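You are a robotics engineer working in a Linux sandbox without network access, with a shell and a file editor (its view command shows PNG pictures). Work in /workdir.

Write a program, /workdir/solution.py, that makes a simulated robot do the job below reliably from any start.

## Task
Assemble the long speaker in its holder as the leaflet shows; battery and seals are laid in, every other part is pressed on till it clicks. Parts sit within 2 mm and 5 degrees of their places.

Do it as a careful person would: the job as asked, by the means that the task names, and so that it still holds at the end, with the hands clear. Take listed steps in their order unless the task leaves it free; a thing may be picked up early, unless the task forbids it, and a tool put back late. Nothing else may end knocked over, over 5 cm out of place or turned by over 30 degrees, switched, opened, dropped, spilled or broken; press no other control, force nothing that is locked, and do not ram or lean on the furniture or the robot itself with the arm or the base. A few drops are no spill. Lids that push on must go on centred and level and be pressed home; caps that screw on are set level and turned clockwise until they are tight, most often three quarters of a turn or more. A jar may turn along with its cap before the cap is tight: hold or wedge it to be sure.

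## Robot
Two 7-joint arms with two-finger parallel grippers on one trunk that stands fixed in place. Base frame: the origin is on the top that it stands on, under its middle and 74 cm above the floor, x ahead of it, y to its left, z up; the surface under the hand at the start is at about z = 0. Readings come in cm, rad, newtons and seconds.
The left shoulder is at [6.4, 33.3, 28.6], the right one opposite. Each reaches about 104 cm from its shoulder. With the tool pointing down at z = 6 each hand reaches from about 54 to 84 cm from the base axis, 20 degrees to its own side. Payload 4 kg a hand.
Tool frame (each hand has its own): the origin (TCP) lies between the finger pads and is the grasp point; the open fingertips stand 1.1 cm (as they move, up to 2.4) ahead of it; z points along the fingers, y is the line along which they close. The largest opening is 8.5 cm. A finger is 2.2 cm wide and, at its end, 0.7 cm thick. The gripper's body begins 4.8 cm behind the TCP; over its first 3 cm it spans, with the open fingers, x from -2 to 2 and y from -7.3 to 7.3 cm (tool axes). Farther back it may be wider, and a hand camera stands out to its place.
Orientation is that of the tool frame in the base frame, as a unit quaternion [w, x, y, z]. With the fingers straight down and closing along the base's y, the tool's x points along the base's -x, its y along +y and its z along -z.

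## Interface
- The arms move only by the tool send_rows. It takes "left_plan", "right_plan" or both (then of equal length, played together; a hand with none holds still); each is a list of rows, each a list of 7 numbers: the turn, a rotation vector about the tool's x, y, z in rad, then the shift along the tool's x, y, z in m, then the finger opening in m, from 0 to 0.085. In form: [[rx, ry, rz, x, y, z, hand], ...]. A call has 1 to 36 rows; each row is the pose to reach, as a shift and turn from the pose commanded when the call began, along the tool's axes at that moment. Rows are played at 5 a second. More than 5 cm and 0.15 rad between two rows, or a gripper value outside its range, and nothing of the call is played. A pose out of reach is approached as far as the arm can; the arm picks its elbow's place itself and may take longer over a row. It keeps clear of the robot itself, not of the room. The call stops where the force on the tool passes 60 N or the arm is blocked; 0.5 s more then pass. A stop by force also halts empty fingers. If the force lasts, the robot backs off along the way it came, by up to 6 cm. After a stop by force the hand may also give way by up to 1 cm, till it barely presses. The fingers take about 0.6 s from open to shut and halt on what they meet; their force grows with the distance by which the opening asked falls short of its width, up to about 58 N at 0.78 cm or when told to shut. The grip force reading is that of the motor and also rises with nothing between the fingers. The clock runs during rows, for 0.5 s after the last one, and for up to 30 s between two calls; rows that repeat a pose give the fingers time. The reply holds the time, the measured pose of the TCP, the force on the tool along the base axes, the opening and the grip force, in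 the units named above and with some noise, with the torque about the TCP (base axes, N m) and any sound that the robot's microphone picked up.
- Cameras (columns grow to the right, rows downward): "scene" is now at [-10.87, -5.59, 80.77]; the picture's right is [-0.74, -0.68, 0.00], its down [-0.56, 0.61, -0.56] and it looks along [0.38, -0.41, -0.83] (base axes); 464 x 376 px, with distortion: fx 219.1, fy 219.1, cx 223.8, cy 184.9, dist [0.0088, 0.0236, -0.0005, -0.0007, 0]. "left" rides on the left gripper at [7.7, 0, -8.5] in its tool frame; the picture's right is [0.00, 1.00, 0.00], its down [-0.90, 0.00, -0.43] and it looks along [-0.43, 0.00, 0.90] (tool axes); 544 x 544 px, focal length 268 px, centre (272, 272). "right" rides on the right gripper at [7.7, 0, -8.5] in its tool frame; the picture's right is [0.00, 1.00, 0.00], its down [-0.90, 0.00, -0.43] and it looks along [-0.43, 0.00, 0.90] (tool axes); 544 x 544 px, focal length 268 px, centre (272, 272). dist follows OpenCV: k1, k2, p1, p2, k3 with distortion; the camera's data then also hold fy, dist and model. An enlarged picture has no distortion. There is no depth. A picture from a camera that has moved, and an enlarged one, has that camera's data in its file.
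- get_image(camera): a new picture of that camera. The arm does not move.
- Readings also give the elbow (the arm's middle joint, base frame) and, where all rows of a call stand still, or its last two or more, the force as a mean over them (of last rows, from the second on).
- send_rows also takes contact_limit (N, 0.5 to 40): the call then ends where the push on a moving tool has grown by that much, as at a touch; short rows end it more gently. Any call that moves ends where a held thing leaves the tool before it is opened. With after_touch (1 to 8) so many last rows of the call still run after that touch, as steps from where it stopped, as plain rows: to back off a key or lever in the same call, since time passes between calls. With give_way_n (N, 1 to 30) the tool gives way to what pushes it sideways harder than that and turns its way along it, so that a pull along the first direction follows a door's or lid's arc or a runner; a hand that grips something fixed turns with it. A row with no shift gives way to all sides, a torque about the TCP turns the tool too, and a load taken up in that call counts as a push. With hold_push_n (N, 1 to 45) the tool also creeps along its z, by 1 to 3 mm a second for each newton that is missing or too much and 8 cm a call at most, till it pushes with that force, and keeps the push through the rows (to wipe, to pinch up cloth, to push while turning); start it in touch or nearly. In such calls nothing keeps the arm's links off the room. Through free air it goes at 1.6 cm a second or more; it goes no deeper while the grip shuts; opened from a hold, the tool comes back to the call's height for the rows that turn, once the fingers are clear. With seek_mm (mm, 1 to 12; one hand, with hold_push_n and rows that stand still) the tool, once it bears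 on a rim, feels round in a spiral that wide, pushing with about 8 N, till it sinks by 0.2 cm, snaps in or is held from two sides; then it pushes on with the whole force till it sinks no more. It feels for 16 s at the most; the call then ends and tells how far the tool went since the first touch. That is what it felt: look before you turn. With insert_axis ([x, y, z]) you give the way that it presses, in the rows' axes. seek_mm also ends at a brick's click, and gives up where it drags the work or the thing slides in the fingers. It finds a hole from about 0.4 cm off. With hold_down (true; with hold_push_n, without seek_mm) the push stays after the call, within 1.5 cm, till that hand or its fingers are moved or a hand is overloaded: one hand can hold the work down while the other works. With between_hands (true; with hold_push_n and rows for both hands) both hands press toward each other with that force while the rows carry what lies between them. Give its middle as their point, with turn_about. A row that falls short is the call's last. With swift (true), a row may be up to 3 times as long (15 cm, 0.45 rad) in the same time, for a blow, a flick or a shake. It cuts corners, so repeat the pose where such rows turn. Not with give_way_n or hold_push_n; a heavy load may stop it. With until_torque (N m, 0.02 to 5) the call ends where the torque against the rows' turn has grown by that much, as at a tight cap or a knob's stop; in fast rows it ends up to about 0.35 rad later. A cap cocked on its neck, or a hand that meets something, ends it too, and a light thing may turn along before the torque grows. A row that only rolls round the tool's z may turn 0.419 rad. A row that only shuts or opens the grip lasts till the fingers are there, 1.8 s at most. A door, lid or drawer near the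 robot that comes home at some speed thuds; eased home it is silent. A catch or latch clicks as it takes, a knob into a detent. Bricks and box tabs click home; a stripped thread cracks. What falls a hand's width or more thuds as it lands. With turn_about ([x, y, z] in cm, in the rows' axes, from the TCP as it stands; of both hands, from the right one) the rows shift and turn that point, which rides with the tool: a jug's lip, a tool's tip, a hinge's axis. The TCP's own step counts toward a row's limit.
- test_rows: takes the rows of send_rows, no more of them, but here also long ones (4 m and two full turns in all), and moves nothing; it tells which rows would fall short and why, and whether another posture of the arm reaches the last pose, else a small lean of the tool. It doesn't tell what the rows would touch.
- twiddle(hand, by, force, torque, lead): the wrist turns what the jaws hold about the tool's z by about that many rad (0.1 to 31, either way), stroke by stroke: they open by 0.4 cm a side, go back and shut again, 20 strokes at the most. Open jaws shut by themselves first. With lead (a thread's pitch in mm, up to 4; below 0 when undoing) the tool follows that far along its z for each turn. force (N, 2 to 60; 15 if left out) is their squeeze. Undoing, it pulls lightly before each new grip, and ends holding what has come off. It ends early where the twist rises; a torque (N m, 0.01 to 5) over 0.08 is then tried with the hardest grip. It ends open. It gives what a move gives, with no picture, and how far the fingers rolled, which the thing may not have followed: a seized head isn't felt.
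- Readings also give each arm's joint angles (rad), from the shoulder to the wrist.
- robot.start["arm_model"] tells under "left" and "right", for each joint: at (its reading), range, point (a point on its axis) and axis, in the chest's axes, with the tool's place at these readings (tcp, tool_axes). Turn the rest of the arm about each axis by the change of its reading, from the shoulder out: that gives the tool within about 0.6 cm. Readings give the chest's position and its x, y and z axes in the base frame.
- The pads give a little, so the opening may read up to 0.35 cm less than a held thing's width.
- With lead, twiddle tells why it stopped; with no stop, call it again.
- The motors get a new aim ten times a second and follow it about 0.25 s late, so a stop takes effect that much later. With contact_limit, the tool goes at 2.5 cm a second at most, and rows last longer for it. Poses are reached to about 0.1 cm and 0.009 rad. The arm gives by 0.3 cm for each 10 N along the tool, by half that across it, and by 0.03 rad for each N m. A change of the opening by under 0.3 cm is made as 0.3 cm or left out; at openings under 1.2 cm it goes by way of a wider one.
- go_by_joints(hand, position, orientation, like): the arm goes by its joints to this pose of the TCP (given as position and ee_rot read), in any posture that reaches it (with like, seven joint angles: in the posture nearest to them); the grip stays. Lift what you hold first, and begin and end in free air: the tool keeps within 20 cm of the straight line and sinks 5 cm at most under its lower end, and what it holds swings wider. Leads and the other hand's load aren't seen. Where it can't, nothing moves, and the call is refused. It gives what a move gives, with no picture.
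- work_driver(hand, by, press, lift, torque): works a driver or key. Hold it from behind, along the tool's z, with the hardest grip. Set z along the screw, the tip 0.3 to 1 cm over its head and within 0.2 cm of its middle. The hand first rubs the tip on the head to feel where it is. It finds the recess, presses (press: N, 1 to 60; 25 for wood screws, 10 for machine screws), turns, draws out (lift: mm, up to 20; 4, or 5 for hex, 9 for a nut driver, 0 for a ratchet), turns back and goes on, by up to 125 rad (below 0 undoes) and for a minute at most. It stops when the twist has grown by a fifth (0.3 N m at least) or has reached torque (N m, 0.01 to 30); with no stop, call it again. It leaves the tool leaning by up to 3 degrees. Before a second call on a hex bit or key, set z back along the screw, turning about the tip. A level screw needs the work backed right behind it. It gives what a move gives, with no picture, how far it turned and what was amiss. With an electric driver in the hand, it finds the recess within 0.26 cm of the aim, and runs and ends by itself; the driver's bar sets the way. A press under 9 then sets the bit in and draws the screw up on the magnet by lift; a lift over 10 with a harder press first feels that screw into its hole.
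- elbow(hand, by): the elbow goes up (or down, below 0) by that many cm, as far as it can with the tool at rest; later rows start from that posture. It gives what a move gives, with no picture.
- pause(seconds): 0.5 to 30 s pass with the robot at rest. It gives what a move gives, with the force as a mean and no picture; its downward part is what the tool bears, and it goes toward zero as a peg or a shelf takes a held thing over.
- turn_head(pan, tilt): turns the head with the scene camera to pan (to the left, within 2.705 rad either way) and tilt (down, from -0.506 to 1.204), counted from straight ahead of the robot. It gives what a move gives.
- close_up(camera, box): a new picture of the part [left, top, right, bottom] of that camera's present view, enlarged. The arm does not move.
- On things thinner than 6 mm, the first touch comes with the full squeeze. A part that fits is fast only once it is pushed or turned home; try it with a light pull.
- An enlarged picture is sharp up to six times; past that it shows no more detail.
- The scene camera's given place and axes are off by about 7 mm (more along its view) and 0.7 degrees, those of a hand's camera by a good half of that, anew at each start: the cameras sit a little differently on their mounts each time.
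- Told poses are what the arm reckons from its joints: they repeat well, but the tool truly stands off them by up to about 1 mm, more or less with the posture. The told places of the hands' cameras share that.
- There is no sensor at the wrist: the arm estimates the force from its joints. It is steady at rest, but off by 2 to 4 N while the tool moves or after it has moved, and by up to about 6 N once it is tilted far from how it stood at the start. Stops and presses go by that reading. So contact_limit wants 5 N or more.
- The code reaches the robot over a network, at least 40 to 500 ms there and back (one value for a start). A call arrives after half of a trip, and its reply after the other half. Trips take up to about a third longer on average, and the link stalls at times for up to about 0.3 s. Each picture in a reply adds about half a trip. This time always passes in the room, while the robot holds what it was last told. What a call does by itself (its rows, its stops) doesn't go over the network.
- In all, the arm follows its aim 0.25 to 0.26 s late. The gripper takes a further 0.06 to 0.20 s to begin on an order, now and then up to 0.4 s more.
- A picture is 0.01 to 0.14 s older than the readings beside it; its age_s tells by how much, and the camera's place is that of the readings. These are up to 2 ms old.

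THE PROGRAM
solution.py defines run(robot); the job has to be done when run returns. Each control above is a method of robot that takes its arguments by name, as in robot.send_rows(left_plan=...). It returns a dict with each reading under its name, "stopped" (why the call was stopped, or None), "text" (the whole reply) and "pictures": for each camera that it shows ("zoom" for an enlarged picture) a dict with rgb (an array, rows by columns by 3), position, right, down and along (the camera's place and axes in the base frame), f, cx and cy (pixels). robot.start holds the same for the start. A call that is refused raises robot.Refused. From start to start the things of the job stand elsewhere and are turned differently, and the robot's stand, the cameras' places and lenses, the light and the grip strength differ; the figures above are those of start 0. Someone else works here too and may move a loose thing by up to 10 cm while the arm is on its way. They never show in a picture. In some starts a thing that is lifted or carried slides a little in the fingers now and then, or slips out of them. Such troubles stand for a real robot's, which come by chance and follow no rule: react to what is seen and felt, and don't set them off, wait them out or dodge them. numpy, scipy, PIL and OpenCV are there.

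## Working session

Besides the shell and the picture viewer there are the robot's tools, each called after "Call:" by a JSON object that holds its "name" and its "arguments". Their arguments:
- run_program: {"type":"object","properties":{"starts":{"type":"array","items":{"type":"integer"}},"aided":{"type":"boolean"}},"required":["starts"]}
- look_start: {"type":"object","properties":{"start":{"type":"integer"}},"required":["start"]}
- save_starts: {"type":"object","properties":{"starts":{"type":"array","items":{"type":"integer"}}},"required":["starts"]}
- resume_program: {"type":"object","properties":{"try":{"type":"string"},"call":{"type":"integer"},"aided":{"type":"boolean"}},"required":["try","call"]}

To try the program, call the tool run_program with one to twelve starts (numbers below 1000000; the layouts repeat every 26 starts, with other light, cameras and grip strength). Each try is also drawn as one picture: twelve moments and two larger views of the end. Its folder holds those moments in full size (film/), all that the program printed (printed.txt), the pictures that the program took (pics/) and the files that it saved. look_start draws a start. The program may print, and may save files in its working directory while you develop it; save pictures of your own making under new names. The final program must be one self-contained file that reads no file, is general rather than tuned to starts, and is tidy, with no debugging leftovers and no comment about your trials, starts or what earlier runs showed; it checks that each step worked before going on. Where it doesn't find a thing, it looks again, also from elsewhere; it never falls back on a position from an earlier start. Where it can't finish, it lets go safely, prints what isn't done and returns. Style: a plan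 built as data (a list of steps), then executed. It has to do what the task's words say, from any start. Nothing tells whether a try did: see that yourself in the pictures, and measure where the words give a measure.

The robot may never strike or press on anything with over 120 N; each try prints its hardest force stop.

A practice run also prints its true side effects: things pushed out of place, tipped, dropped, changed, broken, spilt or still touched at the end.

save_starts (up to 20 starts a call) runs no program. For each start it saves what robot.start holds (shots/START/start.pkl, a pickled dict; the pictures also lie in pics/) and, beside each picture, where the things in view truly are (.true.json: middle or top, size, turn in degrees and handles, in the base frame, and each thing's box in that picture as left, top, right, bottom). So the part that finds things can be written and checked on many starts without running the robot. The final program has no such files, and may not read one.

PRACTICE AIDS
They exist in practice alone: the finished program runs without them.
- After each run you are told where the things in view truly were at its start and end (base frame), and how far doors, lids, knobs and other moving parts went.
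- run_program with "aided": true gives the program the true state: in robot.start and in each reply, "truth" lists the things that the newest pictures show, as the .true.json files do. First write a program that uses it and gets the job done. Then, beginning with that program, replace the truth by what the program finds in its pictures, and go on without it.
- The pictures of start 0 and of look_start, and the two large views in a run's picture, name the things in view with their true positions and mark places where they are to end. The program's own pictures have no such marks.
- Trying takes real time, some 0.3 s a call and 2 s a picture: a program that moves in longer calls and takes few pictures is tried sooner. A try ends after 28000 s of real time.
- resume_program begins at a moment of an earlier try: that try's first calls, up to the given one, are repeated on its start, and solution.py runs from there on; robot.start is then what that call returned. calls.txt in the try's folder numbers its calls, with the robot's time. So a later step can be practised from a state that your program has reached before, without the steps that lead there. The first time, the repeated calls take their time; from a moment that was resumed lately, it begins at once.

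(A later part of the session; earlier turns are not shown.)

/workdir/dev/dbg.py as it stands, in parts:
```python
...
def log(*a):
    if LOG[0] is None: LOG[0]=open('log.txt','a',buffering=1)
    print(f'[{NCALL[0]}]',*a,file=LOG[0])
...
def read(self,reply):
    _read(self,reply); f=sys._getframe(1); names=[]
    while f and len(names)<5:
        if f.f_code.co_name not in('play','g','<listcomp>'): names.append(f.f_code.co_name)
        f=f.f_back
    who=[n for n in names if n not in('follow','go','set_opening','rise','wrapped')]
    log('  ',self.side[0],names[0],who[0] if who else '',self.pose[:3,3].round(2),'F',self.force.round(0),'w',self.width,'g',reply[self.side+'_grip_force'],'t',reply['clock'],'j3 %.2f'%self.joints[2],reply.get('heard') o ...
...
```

```bash
cd /workdir; cat > dev/ev.py <<'EOF'
# compact event list of runs
import re,sys
for run in sys.argv[1:]:
    print('==',run.split('/')[-1]); L=open(run+'/log.txt').read().split('\n'); out=[]; diff=0
    for i,l in enumerate(L):
        n=l.split(']')[0][1:]
        if ' DROP ' in l: out.append('\n %s DROP'%n)
        elif 'PERFORM' in l: out.append('\n%s: '%l.split('PERFORM')[1].split('real')[0].strip())
        elif 'CHANGES' in l: diff=2; out.append('D'+l.split()[2][:3])
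        elif 'ROUND' in l: diff=0; out.append('R')
        elif 'IDENT' in l:
            m=re.search(r'IDENT (\d+)\S+ match ([\d.]+) at \[(.*?)\].*tilt (\d+)',l); p=[float(x) for x in m[3].split()]
            tr=eval(L[i+1].split('truth')[1]) if 'truth' in L[i+1] else []
            e=min([(sum((a-b)**2 for a,b in zip(p,t[0]))**.5,t[2]) for t in tr],default=(9,0))
            if diff or e[0]<1.5 or float(m[2])>.4: out.append('%s%s(m%s e%.1f t%s/%s)'%('d' if diff else 'i',m[1],m[2][1:],e[0],m[4],e[1]))
            diff=max(diff-1,0)
        elif 'TROUBLE' in l: out.append('!'+{'it is not between the fingers':'lost'}.get(l.split('TROUBLE ')[1],l.split('TROUBLE ')[1][:22]))
        elif 'LAY_DOWN' in l: out.append('lay')
        elif 'DRAG' in l: out.append('DRAG')
        elif 'IN SEAT' in l: out.append('inseat')
        elif 'BUG' in l: out.append('BUG')
    s=' '.join(out); print('\n'.join(x for x in s.replace('\n ',' ').split('\n') if '!' in x))
EOF
python dev/ev.py runs/054_*
```

```text
== 054_start1002
battery:   52 DROP !lost D026 d028(m.74 e0.1 t0/0) d030(m.74 e0.1 t0/0) lay 
battery clip:   124 DROP !lost D042 d044(m.00 e0.0 t178/90) d046(m.00 e0.0 t177/90) R i050(m.46 e0.1 t90/90) i052(m.47 e0.1 t90/90) i054(m.54 e9.9 t5/90) i056(m.45 e7.2 t61/90) !it is no longer where  D063 d065(m.53 e0.0 t90/90) d067(m.00 e0.4 t90/90) R i071(m.46 e0.1 t90/90) i073(m.41 e9.9 t95/90) i075(m.48 e0.1 t90/90) i082(m.59 e0.1 t90/90) lay R i086(m.57 e0.1 t94/90) i088(m.70 e0.1 t89/90) lay R i092(m.65 e0.2 t0/0) i094(m.74 e0.1 t0/0) 
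board:  lay  297 DROP !lost D105 d107(m.00 e3.7 t97/0) d109(m.79 e0.1 t0/0) 
module:   355 DROP !lost D118 d120(m.00 e14.9 t93/180) d122(m.00 e14.5 t127/180) R i130(m.73 e0.2 t180/180) lay i133(m.71 e0.1 t180/180) lay R i137(m.65 e0.2 t90/90) i139(m.68 e0.1 t90/90) lay R i143(m.75 e0.1 t0/0) i145(m.66 e0.1 t0/0) 
baffle:   485 DROP !lost D153 d155(m.68 e0.1 t11/10) d157(m.59 e0.5 t0/10) DRAG !no hand can take it fr D159 d161(m.68 e0.1 t11/10) d163(m.62 e0.1 t11/10) DRAG !no hand can take it fr D165 d167(m.69 e0.1 t11/10) d169(m.52 e0.2 t12/10) DRAG !no hand can take it fr
== 054_start1003
first seal:   128 DROP !lost D037 d039(m.88 e0.1 t0/0) d041(m.84 e0.1 t2/0) 
first driver:   226 DROP !lost D059 d061(m.67 e0.1 t37/37) d063(m.67 e0.3 t37/37) lay 
bass disc:   340 DROP !lost D080 d082(m.73 e0.1 t0/0) d084(m.73 e0.1 t0/0) 
button:   395 DROP !lost D093 d095(m.00 e31.8 t65/180) d097(m.00 e31.8 t30/180) R R i113(m.78 e0.1 t180/180) i115(m.68 e0.1 t180/180) lay R i119(m.72 e0.1 t90/90) i121(m.70 e0.0 t90/90) lay R i125(m.72 e0.2 t0/0) i127(m.74 e0.1 t0/0) !lost D129 d131(m.00 e42.6 t77/0) d133(m.00 e44.6 t80/0) R i137(m.75 e0.2 t0/0) i139(m.74 e0.1 t0/0) 
knob:   543 DROP !lost D147 d149(m.61 e0.2 t90/85) d151(m.60 e0.2 t90/85) lay R i156(m.69 e0.1 t0/0) i158(m.67 e0.2 t0/0)
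== 054_start1004
first seal:   121 DROP !lost D042 d044(m.83 e0.1 t8/7) d046(m.84 e0.1 t7/7) lay 
second seal:   214 DROP !lost D062 d064(m.73 e0.1 t0/6) d066(m.78 e0.1 t3/6) lay 
first driver:   294 DROP !lost inseat 
button:   403 DROP !lost D093 d095(m.00 e31.5 t0/180) d097(m.27 e31.4 t90/180) R i105(m.65 e0.2 t180/180) i107(m.81 e0.1 t177/180) lay R i111(m.62 e0.2 t90/90) i113(m.67 e0.1 t90/90) lay R i117(m.65 e0.2 t0/0) i119(m.77 e0.1 t0/0) 
grille:   552 DROP !lost D132 d134(m.48 e0.6 t0/5) d136(m.81 e0.1 t7/5) lay
== 054_start1005
battery:  lay !lost D029 R i033(m.74 e0.1 t0/0) i035(m.75 e0.1 t0/0)  102 DROP !lost D038 d040(m.76 e0.2 t0/0) d042(m.76 e0.2 t0/0) inseat 
battery clip:   145 DROP !lost D052 d054(m.60 e0.2 t115/112) d056(m.61 e0.2 t115/112) !lost D059 d061(m.62 e0.2 t115/112) d063(m.62 e0.2 t115/112) DRAG !no hand can take it fr D065 d067(m.62 e0.2 t116/114) d069(m.63 e0.2 t116/114) !lost D072 d074(m.62 e0.2 t116/114) d076(m.62 e0.2 t116/114) !lost D079 d081(m.64 e0.2 t117/114) d083(m.64 e0.2 t117/114) !lost D086 d088(m.64 e0.2 t117/114) d090(m.64 e0.2 t117/114) !lost D093 d095(m.63 e0.2 t117/114) d097(m.63 e0.2 t116/114) !lost D100 d102(m.62 e0.2 t116/114) d104(m.62 e0.2 t116/114) !lost D107 d109(m.63 e0.2 t116/114) d111(m.63 e0.2 t116/114) !lost
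== 054_start1006
battery:  !it is no longer where  D027 R i031(m.82 e0.3 t0/0) i033(m.74 e0.1 t0/0)  80 DROP !lost D036 d038(m.78 e0.2 t36/142) d040(m.78 e0.2 t36/142) lay 
battery clip:   160 DROP !lost D052 d054(m.78 e0.2 t180/180) d056(m.78 e0.2 t180/180) lay R i061(m.72 e0.3 t90/90) i063(m.66 e0.1 t90/90) lay R i067(m.78 e0.1 t0/0) i069(m.75 e0.2 t0/0) 
board:   269 DROP !lost D077 R i081(m.78 e0.2 t101/101) i083(m.68 e0.1 t101/101) lay R i087(m.76 e0.4 t0/0) i089(m.72 e0.0 t0/0) 
module:   356 DROP !lost D097 d099(m.64 e0.3 t171/180) d101(m.63 e0.2 t170/180) DRAG !no hand can take it fr D103 d105(m.59 e0.7 t180/180) d107(m.59 e0.7 t180/180) !the right hand did not D110 d112(m.55 e0.8 t156/180) d114(m.59 e0.7 t180/180) DRAG !no hand can take it fr D116 d118(m.65 e0.4 t168/180) d120(m.66 e0.5 t168/180) DRAG !no hand can take it fr
== 054_start1007
board:  !lost D026 R i030(m.77 e0.2 t0/0) i032(m.73 e0.1 t0/0) lay !lost D034 d036(m.82 e0.1 t0/0) d038(m.37 e3.9 t0/0)
== 054_start1008
battery:   61 DROP !lost D030 d032(m.77 e0.3 t36/142) d034(m.77 e0.3 t37/142) lay 
battery clip:   154 DROP !lost D047 d049(m.00 e0.1 t90/90) d051(m.00 e1.8 t90/90) R i055(m.52 e1.7 t66/90) !it is no longer where  D068 d070(m.00 e0.1 t90/90) d072(m.00 e1.6 t90/90) R i076(m.81 e1.2 t86/90) i078(m.65 e0.3 t90/90) R R R i118(m.43 e25.0 t0/90) !it is no longer where  D124 d126(m.00 e1.6 t90/90) d128(m.00 e0.1 t90/90) R i136(m.00 e0.3 t90/90) R R R R i184(m.45 e41.6 t136/90) !it is no longer where 
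== 054_start1009
first seal:   117 DROP !lost inseat 
first driver:  !there is no way for th R 
second driver:   267 DROP !lost inseat 
bass disc:   302 DROP !lost D067 d069(m.00 e3.3 t175/20) d071(m.73 e0.2 t20/20) lay 
button:   372 DROP !lost inseat 
grille:   439 DROP !lost !the shell is not to be !the shell is not to be !the shell is not to be !the shell is not to be !the shell is not to be !the shell is not to be !the shell is not to be !the shell is not to be !the shell is not to be
== 054_start1010
first seal:  lay  169 DROP !lost D040 d042(m.74 e0.2 t7/6) d044(m.78 e0.1 t6/6) lay R i050(m.85 e0.2 t0/0) i052(m.83 e0.1 t0/0) 
second driver:   364 DROP !lost D076 d078(m.71 e0.3 t0/0) d080(m.71 e0.3 t0/0) inseat 
button:   461 DROP !lost D092 d094(m.69 e0.2 t27/0) d096(m.00 e0.1 t0/0) lay 
knob:   519 DROP !lost inseat 
grille:  lay  574 DROP !lost !the shell is not to be !the shell is not to be !the shell is not to be !the shell is not to be !the shell is not to be !the shell is not to be !the shell is not to be !the shell is not to be !the shell is not to be
== 054_start1011
battery:   63 DROP !lost D030 d032(m.85 e0.2 t44/43) d034(m.85 e0.2 t44/43) lay !it lies askew D047 d049(m.77 e0.1 t0/0) d051(m.77 e0.1 t0/0) DRAG !no hand can take it fr D053 d055(m.78 e0.1 t0/0) d057(m.78 e0.1 t0/0) DRAG !no hand can take it fr D059 d061(m.79 e0.1 t0/0) d063(m.79 e0.1 t0/0) DRAG !no hand can take it fr
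== 054_start1012
first seal:   130 DROP !lost D041 d043(m.78 e0.2 t5/5) d045(m.80 e0.1 t5/5) lay !lost D050 d052(m.00 e13.7 t64/0) d054(m.00 e9.0 t80/0) R i058(m.80 e0.2 t0/0) i060(m.81 e0.1 t0/0) 
second seal:   229 DROP !lost D070 d072(m.65 e0.1 t0/4) d074(m.66 e0.1 t0/4) 
first driver:   288 DROP !lost D085 d087(m.00 e14.4 t49/78) d089(m.22 e15.1 t153/78) R R R R R i143(m.52 e22.3 t180/0) lay !it is no longer where  D154 d156(m.00 e13.9 t20/59) d158(m.21 e14.7 t153/59) R i162(m.48 e3.8 t58/59) R R i186(m.54 e16.9 t90/0) !it is no longer where  D198 d200(m.00 e14.1 t57/59) d202(m.00 e14.1 t96/59) R R R R R R 
second driver:  !it is not to be found D281 d283(m.00 e11.7 t80/0) d285(m.00 e11.7 t80/0) R i293(m.43 e1.3 t60/59) i301(m.00 e0.7 t60/59) !it is no longer where  D303 d305(m.00 e11.8 t80/0) d307(m.00 e11.7 t80/0) R i311(m.42 e2.9 t61/59) !it is no longer where 
== 054_start1013
battery:   58 DROP !lost D032 d034(m.68 e0.2 t18/16) d036(m.67 e0.2 t17/16) DRAG !no hand can take it fr D042 d044(m.78 e0.2 t19/17) d046(m.46 e0.5 t74/17) lay R i051(m.77 e0.1 t0/0) i053(m.71 e0.2 t0/0) 
battery clip:  lay  197 DROP !lost D068 d070(m.72 e0.3 t39/38) d072(m.69 e0.4 t25/38) lay 
board:   276 DROP !lost inseat 
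module:   314 DROP !lost D087 d089(m.63 e0.3 t92/90) d091(m.32 e1.2 t180/90) DRAG !no hand can take it fr D093 d095(m.63 e0.2 t92/90) d097(m.67 e0.2 t90/90) DRAG !no hand can take it fr D099 d101(m.62 e0.3 t90/106) d103(m.45 e0.2 t155/106) !the fingers meet somet D106 d108(m.60 e0.3 t90/106) d110(m.00 e2.7 t140/106) R i114(m.73 e0.3 t105/106) i117(m.49 e0.1 t105/106) !the fingers meet somet D119 d121(m.61 e0.3 t90/106) d123(m.61 e0.3 t90/106) !lost D126 d128(m.77 e0.2 t35/36) d130(m.77 e0.2 t35/36) DRAG !no hand can take it fr
```

```bash
cd /workdir && wc -l src/*.py && cat dev/build.sh
```

```text
   263 src/a_geom.py
   222 src/b_models.py
   191 src/c_vision.py
   220 src/d_arms.py
   290 src/e_room.py
   119 src/f_survey.py
   143 src/f_tumbled.py
   159 src/g_scene.py
   653 src/h_job.py
  2260 total
#!/bin/bash
# build.sh [extra dev files]: concatenates src + extras into solution.py
cd /workdir; cat src/*.py "$@" > solution.py; python -m py_compile solution.py && wc -l solution.py
```

```bash
cd /workdir && cat src/a_geom.py src/b_models.py
```

```text
"""Assembles the long speaker in its holder, step by step as the leaflet shows.

Lengths are in cm and angles in rad unless a name says otherwise. A pose is a 4 x 4 matrix.
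"""
from copy import copy
from dataclasses import dataclass, field, replace
from functools import cache, cached_property
from itertools import chain, islice, product, takewhile

import cv2
import numpy as np
from scipy import fft
from scipy.spatial.transform import Rotation


# ---------------------------------------------------------------- poses

def turn(axis, angle):
    cos, sin = np.cos(angle), np.sin(angle)
    if axis == "y":
        return np.array([[cos, 0, sin], [0, 1, 0], [-sin, 0, cos]])
    return np.array([[cos, -sin, 0], [sin, cos, 0], [0, 0, 1]])


def pose(position=(0, 0, 0), axes=None):
    result = np.eye(4)
    result[:3, 3] = position
    if axes is not None:
        result[:3, :3] = axes
    return result


def flat_pose(x, y, z, yaw):
    return pose((x, y, z), turn("z", yaw))


def nudge(step):
    """The pose for a step (x, y, z, rotation vector)."""
    return pose(step[:3], Rotation.from_rotvec(step[3:]).as_matrix())


def step_of(frame):
    return np.r_[frame[:3, 3], Rotation.from_matrix(frame[:3, :3]).as_rotvec()]


def inverse(frame):
    return pose(-frame[:3, :3].T @ frame[:3, 3], frame[:3, :3].T)


def carry(frame, points):
    return np.asarray(points, float) @ frame[:3, :3].T + frame[:3, 3]


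def shifted(frame, by):
    return pose(frame[:3, 3] + by, frame[:3, :3])


def at_height(frame, height):
    return pose((*frame[:2, 3], height), frame[:3, :3])


def on_table(frame):
    return flat_pose(*frame[:2, 3], 0, yaw_of(frame))


def yaw_of(frame):
    return np.arctan2(frame[1, 0], frame[0, 0])


def tilt_of(frame):
    return np.arccos(np.clip(frame[2, 2], -1, 1))


def angle_between(first, second):
    return np.linalg.norm(step_of(inverse(first) @ second)[3:])


def turned_about(frame, point, rotation):
    """The frame after a turn, given as a rotation vector, about a point of its own."""
    centre = carry(frame, point)
    return nudge(np.r_[centre, rotation]) @ shifted(frame, -centre)


def facing(direction):
    """Axes whose z points in the direction, and whose y is level."""
    return turn("z", np.arctan2(direction[1], direction[0])) @ turn("y", np.arctan2(np.hypot(*direction[:2]), direction[2]))


def gap(first, second):
    """The distance between two poses, seen from above."""
    return np.linalg.norm(first[:2, 3] - second[:2, 3])


def unit(vectors):
    return vectors / np.maximum(np.linalg.norm(vectors, axis=-1, keepdims=True), 1e-9)


# ---------------------------------------------------------------- shapes

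UP = np.array([0.0, 0.0, 1.0])


@dataclass(frozen=True)
class Block:
    """An upright prism over a rectangle with round corners; holes are blocks taken out of it."""
    x: float
    y: float
    length: float
    width: float
    foot: float
    top: float
    corner: float = 0.0
    bevel: float = 0.0
    holes: tuple = ()
    edges: str = "top foot side"
    colour: str = ""

    def moved(self, x, y, z):
        return replace(self, x=self.x + x, y=self.y + y, foot=self.foot + z, top=self.top + z,
                       holes=tuple(hole.moved(x, y, z) for hole in self.holes))

    @property
    def low(self):
        return np.array([self.x - self.length / 2, self.y - self.width / 2, self.foot])

    @property
    def high(self):
        return np.array([self.x + self.length / 2, self.y + self.width / 2, self.top])

    def outside(self, points):
        """How far points lie outside the outline, seen from above."""
        a = np.abs(points[..., 0] - self.x) - self.length / 2 + self.corner
        b = np.abs(points[..., 1] - self.y) - self.width / 2 + self.corner
        side = np.hypot(np.maximum(a, 0), np.maximum(b, 0)) + np.minimum(np.maximum(a, b), 0) - self.corner
        for hole in self.holes:
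            side = np.maximum(side, -hole.outside(points))
        return side

    def distance(self, points):
        side = self.outside(points)
        level = np.maximum(self.foot - points[..., 2], points[..., 2] - self.top)
        return np.hypot(np.maximum(side, 0), np.maximum(level, 0)) + np.minimum(np.maximum(side, level), 0)

    def hides(self, eye, points, grow=-0.02):
        """Which of the points the block hides from the eye."""
        rays = eye - points + 1e-9
        a, b = (self.low - grow - points) / rays, (self.high + grow - points) / rays
        enter = np.maximum(np.minimum(a, b).max(1), 0.004)
        leave = np.minimum(np.maximum(a, b).min(1), 1.0)
        hidden = enter < leave
        along = enter[hidden, None] + (leave - enter)[hidden, None] * np.linspace(0.01, 0.99, 7)
        inner = points[hidden, None] + along[..., None] * rays[hidden, None]
        hidden[hidden] = (self.outside(inner) < grow).any(1)
        return hidden

    def outline(self, spacing):
        """Points round the outline, with their outward normals."""
        half = np.array([self.length, self.width]) / 2 - self.corner
        corners = half * np.array([[1, 1], [-1, 1], [-1, -1], [1, -1]])
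        points, angles = [], []
        for k in range(4):
            start, end = corners[k - 1], corners[k]
            for t in spread(np.linalg.norm(end - start), spacing):
                points.append(start + (end - start) * t)
                angles.append(k * np.pi / 2)
            for t in spread(self.corner * np.pi / 2, spacing):
                points.append(end)
                angles.append((k + t) * np.pi / 2)
        normals = np.c_[np.cos(angles), np.sin(angles), np.zeros(len(angles))]
        return np.c_[np.reshape(points, (-1, 2)) + (self.x, self.y), normals[:, 2]] + self.corner * normals, normals

    def skin(self, spacing):
        """Points all over the block's surface."""
        heights = np.linspace(self.foot, self.top, int((self.top - self.foot) / spacing) + 2)
        faces = grid(self.low, self.high, (spacing, spacing, 99))
        return np.vstack([faces[self.outside(faces) <= 0], *(self.outline(spacing)[0] + height * UP for height in heights)])

    def edge_samples(self, spacing, sign=1):
        """Rows of (core point, one face's normal, the other's, radius) along the block's edges."""
        points, normals = self.outline(spacing)
        normals = normals * sign
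        rows = []
        for name, level, face in (("top", self.top, UP), ("foot", self.foot, -UP)):
            if name in self.edges:
                core = points + level * UP - self.bevel * (normals + face)
                rows.append(np.c_[core, normals, np.tile(np.r_[face, self.bevel], (len(core), 1))])
        if "side" in self.edges and sign > 0:
            radius, height = max(self.corner, self.bevel), self.top - self.foot - 2 * self.bevel
            for a, b in ((1, 1), (-1, 1), (-1, -1), (1, -1)):
                x, y = self.x + a * (self.length / 2 - radius), self.y + b * (self.width / 2 - radius)
                for t in spread(height, spacing):
                    rows.append([[x, y, self.foot + self.bevel + t * height, a, 0, 0, 0, b, 0, radius]])
        rows += [hole.edge_samples(spacing, -1) for hole in self.holes]
        return np.vstack(rows) if rows else np.zeros((0, 10))


def spread(length, spacing):
    count = int(length / spacing + 0.4321)
    return (np.arange(count) + 0.5) / max(count, 1)


def grid(low, high, spacing):
    """Points that fill a box up to its sides, no farther apart than the spacing."""
    counts = np.ceil((high - low) / spacing).astype(int) + 1
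    return np.stack(np.meshgrid(*map(np.linspace, low, high, counts)), axis=-1).reshape(-1, 3)


def rod(x, y, diameter, foot, top, **rest):
    return Block(x, y, diameter, diameter, foot, top, diameter / 2, **rest)


class Shape:
    """A body made of blocks, with its edges sampled at a spacing."""

    def __init__(self, spacing, *blocks):
        self.spacing, self.blocks = spacing, blocks
        self.samples = np.vstack([block.edge_samples(spacing) for block in blocks])
        self.low, self.high = np.min([block.low for block in blocks], 0), np.max([block.high for block in blocks], 0)
        self.middle = (self.low + self.high) / 2
        self.corners = grid(self.low, self.high, 999)
        self.radius = np.linalg.norm(self.high - self.low) / 2
        self.box = Block(*self.middle[:2], *(self.high - self.low)[:2], self.low[2], self.high[2])

    def distance(self, points):
        return np.min([block.distance(points) for block in self.blocks], axis=0)

    def hides(self, eye, points, grow=-0.02):
        hidden = self.box.hides(eye, points, max(grow, 0.01))
        if hidden.any():
            hidden[hidden] = np.any([block.hides(eye, points[hidden], grow) for block in self.blocks], axis=0)
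        return hidden

    @cached_property
    def hull(self):
        return Shape(50.0, self.box)

    @cached_property
    def sketch(self):
        """The shape with every edge that a picture might show, clear or not."""
        return Shape(self.spacing, *(replace(block, edges="top foot side") for block in self.blocks))

    @cached_property
    def skin(self):
        return np.vstack([block.skin(max(self.radius / 30, 0.14)) for block in self.blocks])

    @cached_property
    def paint(self):
        """For each colour, points on the faces that have it."""
        return {colour: np.vstack([block.skin(self.radius / 12) for block in self.blocks if block.colour == colour])
                for colour in {block.colour for block in self.blocks} - {""}}

    def edges_seen(self, eye):
        """Points and directions of the edges that an eye (in the shape's frame) sees."""
        core, first, second = self.samples[:, :3], self.samples[:, 3:6], self.samples[:, 6:9]
        radius = self.samples[:, 9]
        sight, along, middle = unit(eye - core), np.cross(first, second), unit(first + second)
        faces = ((first * sight).sum(1) > 0).astype(int) + ((second * sight).sum(1) > 0)
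        grazing = unit(np.cross(along, sight))
        grazing *= np.sign((grazing * middle).sum(1, keepdims=True))
        points = core + radius[:, None] * np.where(faces[:, None] == 1, grazing, middle)
        keep = (faces == 1) | (faces == 2) & (radius < 0.13)
        keep[keep] = ~self.hides(eye, points[keep] + 0.02 * sight[keep], -0.02 - self.blocks[0].bevel / 3)
        return points[keep], along[keep]


# ---------------------------------------------------------------- the speaker and its parts

BOTH = (1, -1)
ALONG, ACROSS = 0.0, np.pi / 2


@dataclass(frozen=True)
class Grip:
    """Where the fingers take a part: at (x, y), closing in a direction, on faces between two heights.

    They let go by opening by the slack and sliding along x. A grip that cannot seat the part only moves it. It holds
    as long as the hand's lean is between two angles.
    """
    x: float
    direction: float
    width: float
    low: float
    high: float
    slack: float = 0.5
    squeeze: float = 0.4
    slide: float = 0.0
    drop: float = 0.0
    seats: bool = True
    y: float = 0.0
    cost: float = 0.0
    leans: tuple = (0.0, 1.0)


def tips(x, opening, height, *directions):
    """Ways to set the fingertips on top of a part."""
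    return tuple(Grip(x, direction, opening, height, height + 0.05, slack=0) for direction in directions)


@dataclass(frozen=True, eq=False)
class Kind:
    """A kind of part; it is the same in so many turns about its upright axis, and if reversible upside down too.

    A domed one has the same outline either way up, but a rounded top and a flat underside.
    """
    name: str
    shape: Shape
    turns: int
    grips: tuple
    presses: tuple
    reversible: bool = False
    domed: bool = False


ROUND = 24

FITTINGS = Shape(
    0.08,
    *(Block(x, 0, 0.25, 1.6, 1.2, 1.9, edges="top") for x in (-8.375, -1.625)),
    *(Block(x, 1.3 * side, 0.8, 0.3, 1.2, 1.9, edges="top") for x in (-7.2, -3.6) for side in BOTH),
    *(rod(x, 1.7 * side, 0.8, 1.2, 1.8, edges="top") for x in (1.2, 6.4, 8.4) for side in BOTH))

CAVITY = Block(0, 0, 18.4, 5, 1.2, 4.8, 0.2, edges="top")
THICK_WALLS = Shape(50.0, Block(0, 0, 24, 11, 0, 4.8, holes=(CAVITY,)))

SHELL = Shape(
    0.12,
    Block(0, 0, 19, 5.6, 0.8, 4.8, 0.5, edges="top", holes=(CAVITY,)),
    Block(0, 0, 19, 5.6, 0.8, 1.2, 0.5, edges=""),
    *FITTINGS.blocks)

HOLDER = Shape(
    0.2,
    Block(0, 0, 23.6, 9.6, 0, 0.8, edges="top"),
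    *(Block(6.5 * end, 3.41 * side, 2.95, 1.15, 0.8, 2.6, bevel=0.15, colour="blue") for end in BOTH for side in BOTH),
    *(Block(10.11 * end, 0, 1.15, 2.95, 0.8, 2.6, bevel=0.15, colour="blue") for end in BOTH),
    *(rod(11 * end, 4 * side, size, 0.8, 0.85, edges="") for size in (0.25, 0.75) for end in BOTH for side in BOTH))

SHELL_IN_HOLDER = Shape(0.15, *SHELL.blocks, *HOLDER.blocks)

BATTERY = Kind("battery", Shape(
    0.08,
    Block(0, 0, 6.4, 2.2, 0, 1.6, 0.3, 0.3, colour="blue"),
    *(Block(2.4 * end, 0, 0.002, 2.22, 0.3, 1.3, edges="side") for end in BOTH),
    *(Block(2.4 * end, 0, 0.002, 1.7, 1.5, 1.62, edges="top") for end in BOTH)),
    2, (Grip(2.75, ACROSS, 2.2, 0.8, 1.6, slack=0.1, slide=2.3),
        Grip(0, ACROSS, 2.2, 0.3, 1.4, seats=False), Grip(0, ALONG, 6.4, 0.3, 1.4, seats=False),
        Grip(0, ALONG, 6.4, 0.8, 1.6, seats=False)),
    tips(0, 0, 1.6, ALONG, ACROSS), reversible=True)

CLIP = Kind("clip", Shape(
    0.05,
    Block(0, 0, 1.4, 2.9, 1.0, 1.3, bevel=0.06, edges="top side", colour="white"),
    Block(0, 0, 1.4, 2.3, 1.0, 1.3, edges="foot"),
    *(Block(0, 1.3 * side, 1.4, 0.3, 0, 1.0, edges="foot side") for side in BOTH)),
    2, (Grip(0, ALONG, 1.4, 0.62, 1.3, drop=0.3), Grip(0, ACROSS, 2.9, 0.5, 1.3, seats=False, cost=1)),
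    tips(0, 0, 1.3, ALONG, ACROSS))

BOARD = Kind("board", Shape(
    0.08,
    Block(0, 0, 8.2, 4.4, 0, 0.16, colour="green",
          holes=(rod(-3.6, -1.7, 0.47, 0, 0.16, edges="top"), rod(1.6, 1.7, 0.47, 0, 0.16, edges="top"))),
    Block(-2.7, 0, 1.8, 0.8, 0.16, 0.56),
    *(Block(0.2 + 0.3525 * fin, 0, 0.19, 1.6, 0.16, 1.56, edges="top") for fin in range(-2, 3)),
    *(Block(2.8, y, 1.2, 1.2, 0.16, 0.86, edges="top") for y in (1.1, -1.5)),
    rod(2.8, 1.1, 0.6, 0.86, 4.35, bevel=0.12, edges="top side"),
    rod(2.8, -1.5, 0.6, 0.86, 4.15, bevel=0.12, edges="top side"),
    *(rod(x, y, 0.56, 0.16, 0.86, edges="top") for x, y in ((-1.2, 1.6), (-0.4, 1.7), (0.4, -1.7)))),
    1, (Grip(0.2, ACROSS, 1.6, 0.96, 1.56, slack=0.4), Grip(0.2, ALONG, 1.6, 0.96, 1.56, slack=0.4)),
    tips(0.2, 0, 1.56, ALONG, ACROSS))

MODULE = Kind("module", Shape(
    0.05,
    Block(0, 0, 2.4, 1.4, 0.4, 0.6, edges="top side", colour="red"),
    Block(0, 0, 2.4, 0.9, 0.4, 0.5, edges="foot"),
    *(Block(0, 0.575 * side, 2.4, 0.25, 0, 0.4, edges="foot side") for side in BOTH),
    Block(0, 0, 1.6, 1.15, 0.6, 1.0, edges="top side")),
    2, (Grip(0, ACROSS, 1.4, 0.03, 0.6), Grip(0, ALONG, 2.4, 0.03, 0.6, seats=False)),
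    tips(0, 0, 1.0, ALONG, ACROSS))

BAFFLE = Kind("baffle", Shape(
    0.1,
    Block(0, 0, 19, 5.6, 0.6, 1.0, 0.5, colour="black",
          holes=(*(rod(x, 0, 3.3, 0.6, 1.0, edges="foot") for x in (-6.6, 2.8)), rod(-1.9, 0, 2.85, 0.6, 1.0),
                 *(rod(7.6, y, 0.78, 0.6, 1.0) for y in (1.1, -1.5)))),
    *(rod(x, 0, 3.6, 1.0, 1.35, edges="top", holes=(rod(x, 0, 3.3, 1.0, 1.35, edges="top"),)) for x in (-6.6, 2.8)),
    *(rod(x, 2.3 * side, 0.32, 1.0, 1.7, edges="") for x in (-9, 5.2) for side in BOTH),
    *(Block(0, 2.325 * side, 17, 0.25, 0, 0.6, edges="") for side in BOTH)),
    1, (Grip(0.3, ACROSS, 5.6, 0.45, 1.0, slack=0.8),
        *(Grip(5 * end, ACROSS, 5.6, 0.3, 1.0, seats=False, cost=3) for end in BOTH)),
    tips(0.3, 3.8, 1.0, ACROSS))

SEAL = Kind("seal", Shape(
    0.06,
    rod(0, 0, 4.4, 0, 0.4, colour="orange", holes=(rod(0, 0, 3.7, 0, 0.4),))),
    ROUND, (Grip(1.88, ALONG, 0.65, -0.06, 0.4, slack=0.7, squeeze=0.65, drop=0.42, leans=(0, 0.1)),
            Grip(2.03, ALONG, 0.65, -0.06, 0.1, slack=0.7, squeeze=0.65, drop=0.42, leans=(0.3, 0.7), cost=2)),
    tips(0, 3.4, 0.4, ALONG), reversible=True)

DRIVER = Kind("driver", Shape(
    0.06,
    rod(0, 0, 4.4, 1.87, 2.37, colour="black"),
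    rod(0, 0, 3.22, 2.37, 2.4, edges="top", holes=(rod(0, 0, 2.5, 2.36, 2.38, edges="top"),)),
    rod(0, 0, 1.0, 2.37, 2.45, edges="", colour="copper"),
    rod(0, 0, 3.2, 1.6, 1.87, edges="foot"),
    rod(0, 0, 2.7, 1.3, 1.6, edges=""),
    rod(0, 0, 2.2, 0, 1.3, edges="foot side")),
    ROUND, (Grip(0, ALONG, 4.4, 1.75, 2.37),), tips(0, 3.3, 2.37, ALONG))

DISC = Kind("bass disc", Shape(
    0.06,
    rod(0, 0, 3.6, 0.5, 0.9, colour="black"),
    rod(0, 0, 2.2, 0.9, 1.6, bevel=0.08, edges="top side"),
    rod(0, 0, 2.75, 0, 0.5)),
    ROUND, (Grip(0, ALONG, 2.2, 1.0, 1.55),), tips(0, 0, 1.6, ALONG))

BUTTON = Kind("button", Shape(0.04, rod(0, 0, 1.4, 0, 1.1, bevel=0.08, colour="orange")),
              ROUND, (Grip(0, ALONG, 1.4, 0.25, 1.05),), tips(0, 0, 1.1, ALONG), domed=True)

KNOB = Kind("knob", Shape(0.05, rod(0, 0, 1.97, 0, 1.5, bevel=0.1, colour="black")),
            ROUND, (Grip(0, ALONG, 2.0, 0.4, 1.45),), tips(0, 0, 1.5, ALONG), domed=True)

GRILLE = Kind("grille", Shape(
    0.1,
    Block(0, 0, 15.2, 5.6, 0, 1.6, 0.5, colour="white", holes=(Block(0, 0, 14.36, 4.76, 1.5, 1.6, edges="top"),)),
    Block(0, 0, 14.36, 4.76, 1.3, 1.5, edges="", colour="black")),
    2, (Grip(0, ACROSS, 5.6, 0.4, 1.6, slack=0.8),
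        *(Grip(x, ACROSS, 5.6, 0.3, 1.6, seats=False, cost=3) for x in (3, 5.8))),
    tips(0, 4.4, 1.6, ACROSS))

KINDS = GRILLE, BAFFLE, BOARD, BATTERY, SEAL, DRIVER, DISC, MODULE, BUTTON, KNOB, CLIP


# ---------------------------------------------------------------- the gripper

WIDE_OPEN = 8.5
DOWN = np.diag([-1.0, 1.0, -1.0])
MOUNT = pose((7.7, 0, -8.44), Rotation.from_euler("zy", (np.pi / 2, -0.4459)).as_matrix())


def tip_ahead(opening):
    """How far the fingertips stand ahead of the tool's origin."""
    return np.sqrt(33.05 - (opening / 2 - 0.57) ** 2) - 3.3


@cache
def gripper_shape(opening):
    """What the gripper hides from its own camera."""
    half, tip = opening / 2, tip_ahead(opening)
    fingers = [Block(0, side * (half + inner + thick / 2), wide, thick, tip - foot, tip - top, edges="")
               for side in BOTH
               for wide, inner, thick, top, foot in ((2.2, 0, 0.7, 0, 3.8), (1.5, 0.7, 0.7, 0.6, 3.8),
                                                     (2.8, 0.1, 3.4, 3.7, 6.5), (4.0, -0.3, 4.5, 5.5, 9.0))]
    return Shape(1.0, *fingers, Block(0, 0, 2.4, 8, -12, -4.8, edges=""), rod(0, 0, 7.6, -12, -7.2, edges=""))


@cache
def gripper_balls(opening):
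    """Balls (x, y, z, radius) in the tool's frame that cover the hand and keep it clear of things."""
    half, tip = opening / 2, tip_ahead(opening)
    pads = [(x, y, back, 0) for x in np.linspace(-1.1, 1.1, 5) for y in (0.12, 0.72) for back in (0, 0.5, 1.2, 2.0, 3.0)]
    carriers = [(x, 1.33, back, 0) for x in (-0.75, 0, 0.75) for back in (1.0, 1.7, 2.4, 3.1, 3.7)]
    knuckles = [(x, y, back, radius) for x in (-0.5, 0.5)
                for y, back, radius in ((1.2, 4.7, 0.9), (2.3, 5.3, 1.1), (2.0, 7.0, 1.8), (1.5, 9.0, 2.0))]
    fingers = [(x, side * (half + y), tip - back, radius) for x, y, back, radius in pads + carriers + knuckles
               for side in BOTH]
    body = [(0, 0, -7.3, 2.6), (0, 4.6, -9.5, 2.6), (0, -4.6, -9.5, 2.6), (8.2, 0, -9.8, 3.6), (5, 0, -12.5, 3.0),
            *((0, 0, -z, 4.8) for z in (12, 16, 20, 24, 28, 31))]
    return np.array(fingers + body)


class FingerEdges:
    """Edges of the wide open gripper that its own camera sees."""
    LINES = (((1.1, 4.88, -2.5), (1.1, 4.88, 0.4)), ((1.1, 4.39, -2.5), (1.1, 4.39, 0.4)),
             ((-1.1, 4.25, -2.4), (-1.1, 4.25, 0.4)), ((1.1, 4.45, -2.62), (1.1, 4.8, -2.62)),
             ((0.95, 4.4, 0.94), (0.95, 4.8, 0.94)), ((1.13, 0.85, -4.87), (1.13, 1.4, -4.87)),
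             ((1.13, 0.1, -5.045), (1.13, 0.7, -4.895)))

    def __init__(self):
        ends = np.array([np.multiply(line, (1, side, 1)) for line in self.LINES for side in BOTH])
        share = np.linspace(0, 1, 16)[:, None, None]
        self.points = (ends[:, 0] * (1 - share) + ends[:, 1] * share).reshape(-1, 3)
        self.directions = np.tile(unit(ends[:, 1] - ends[:, 0]), (len(share), 1))

    def edges_seen(self, eye):
        return self.points, self.directions
```

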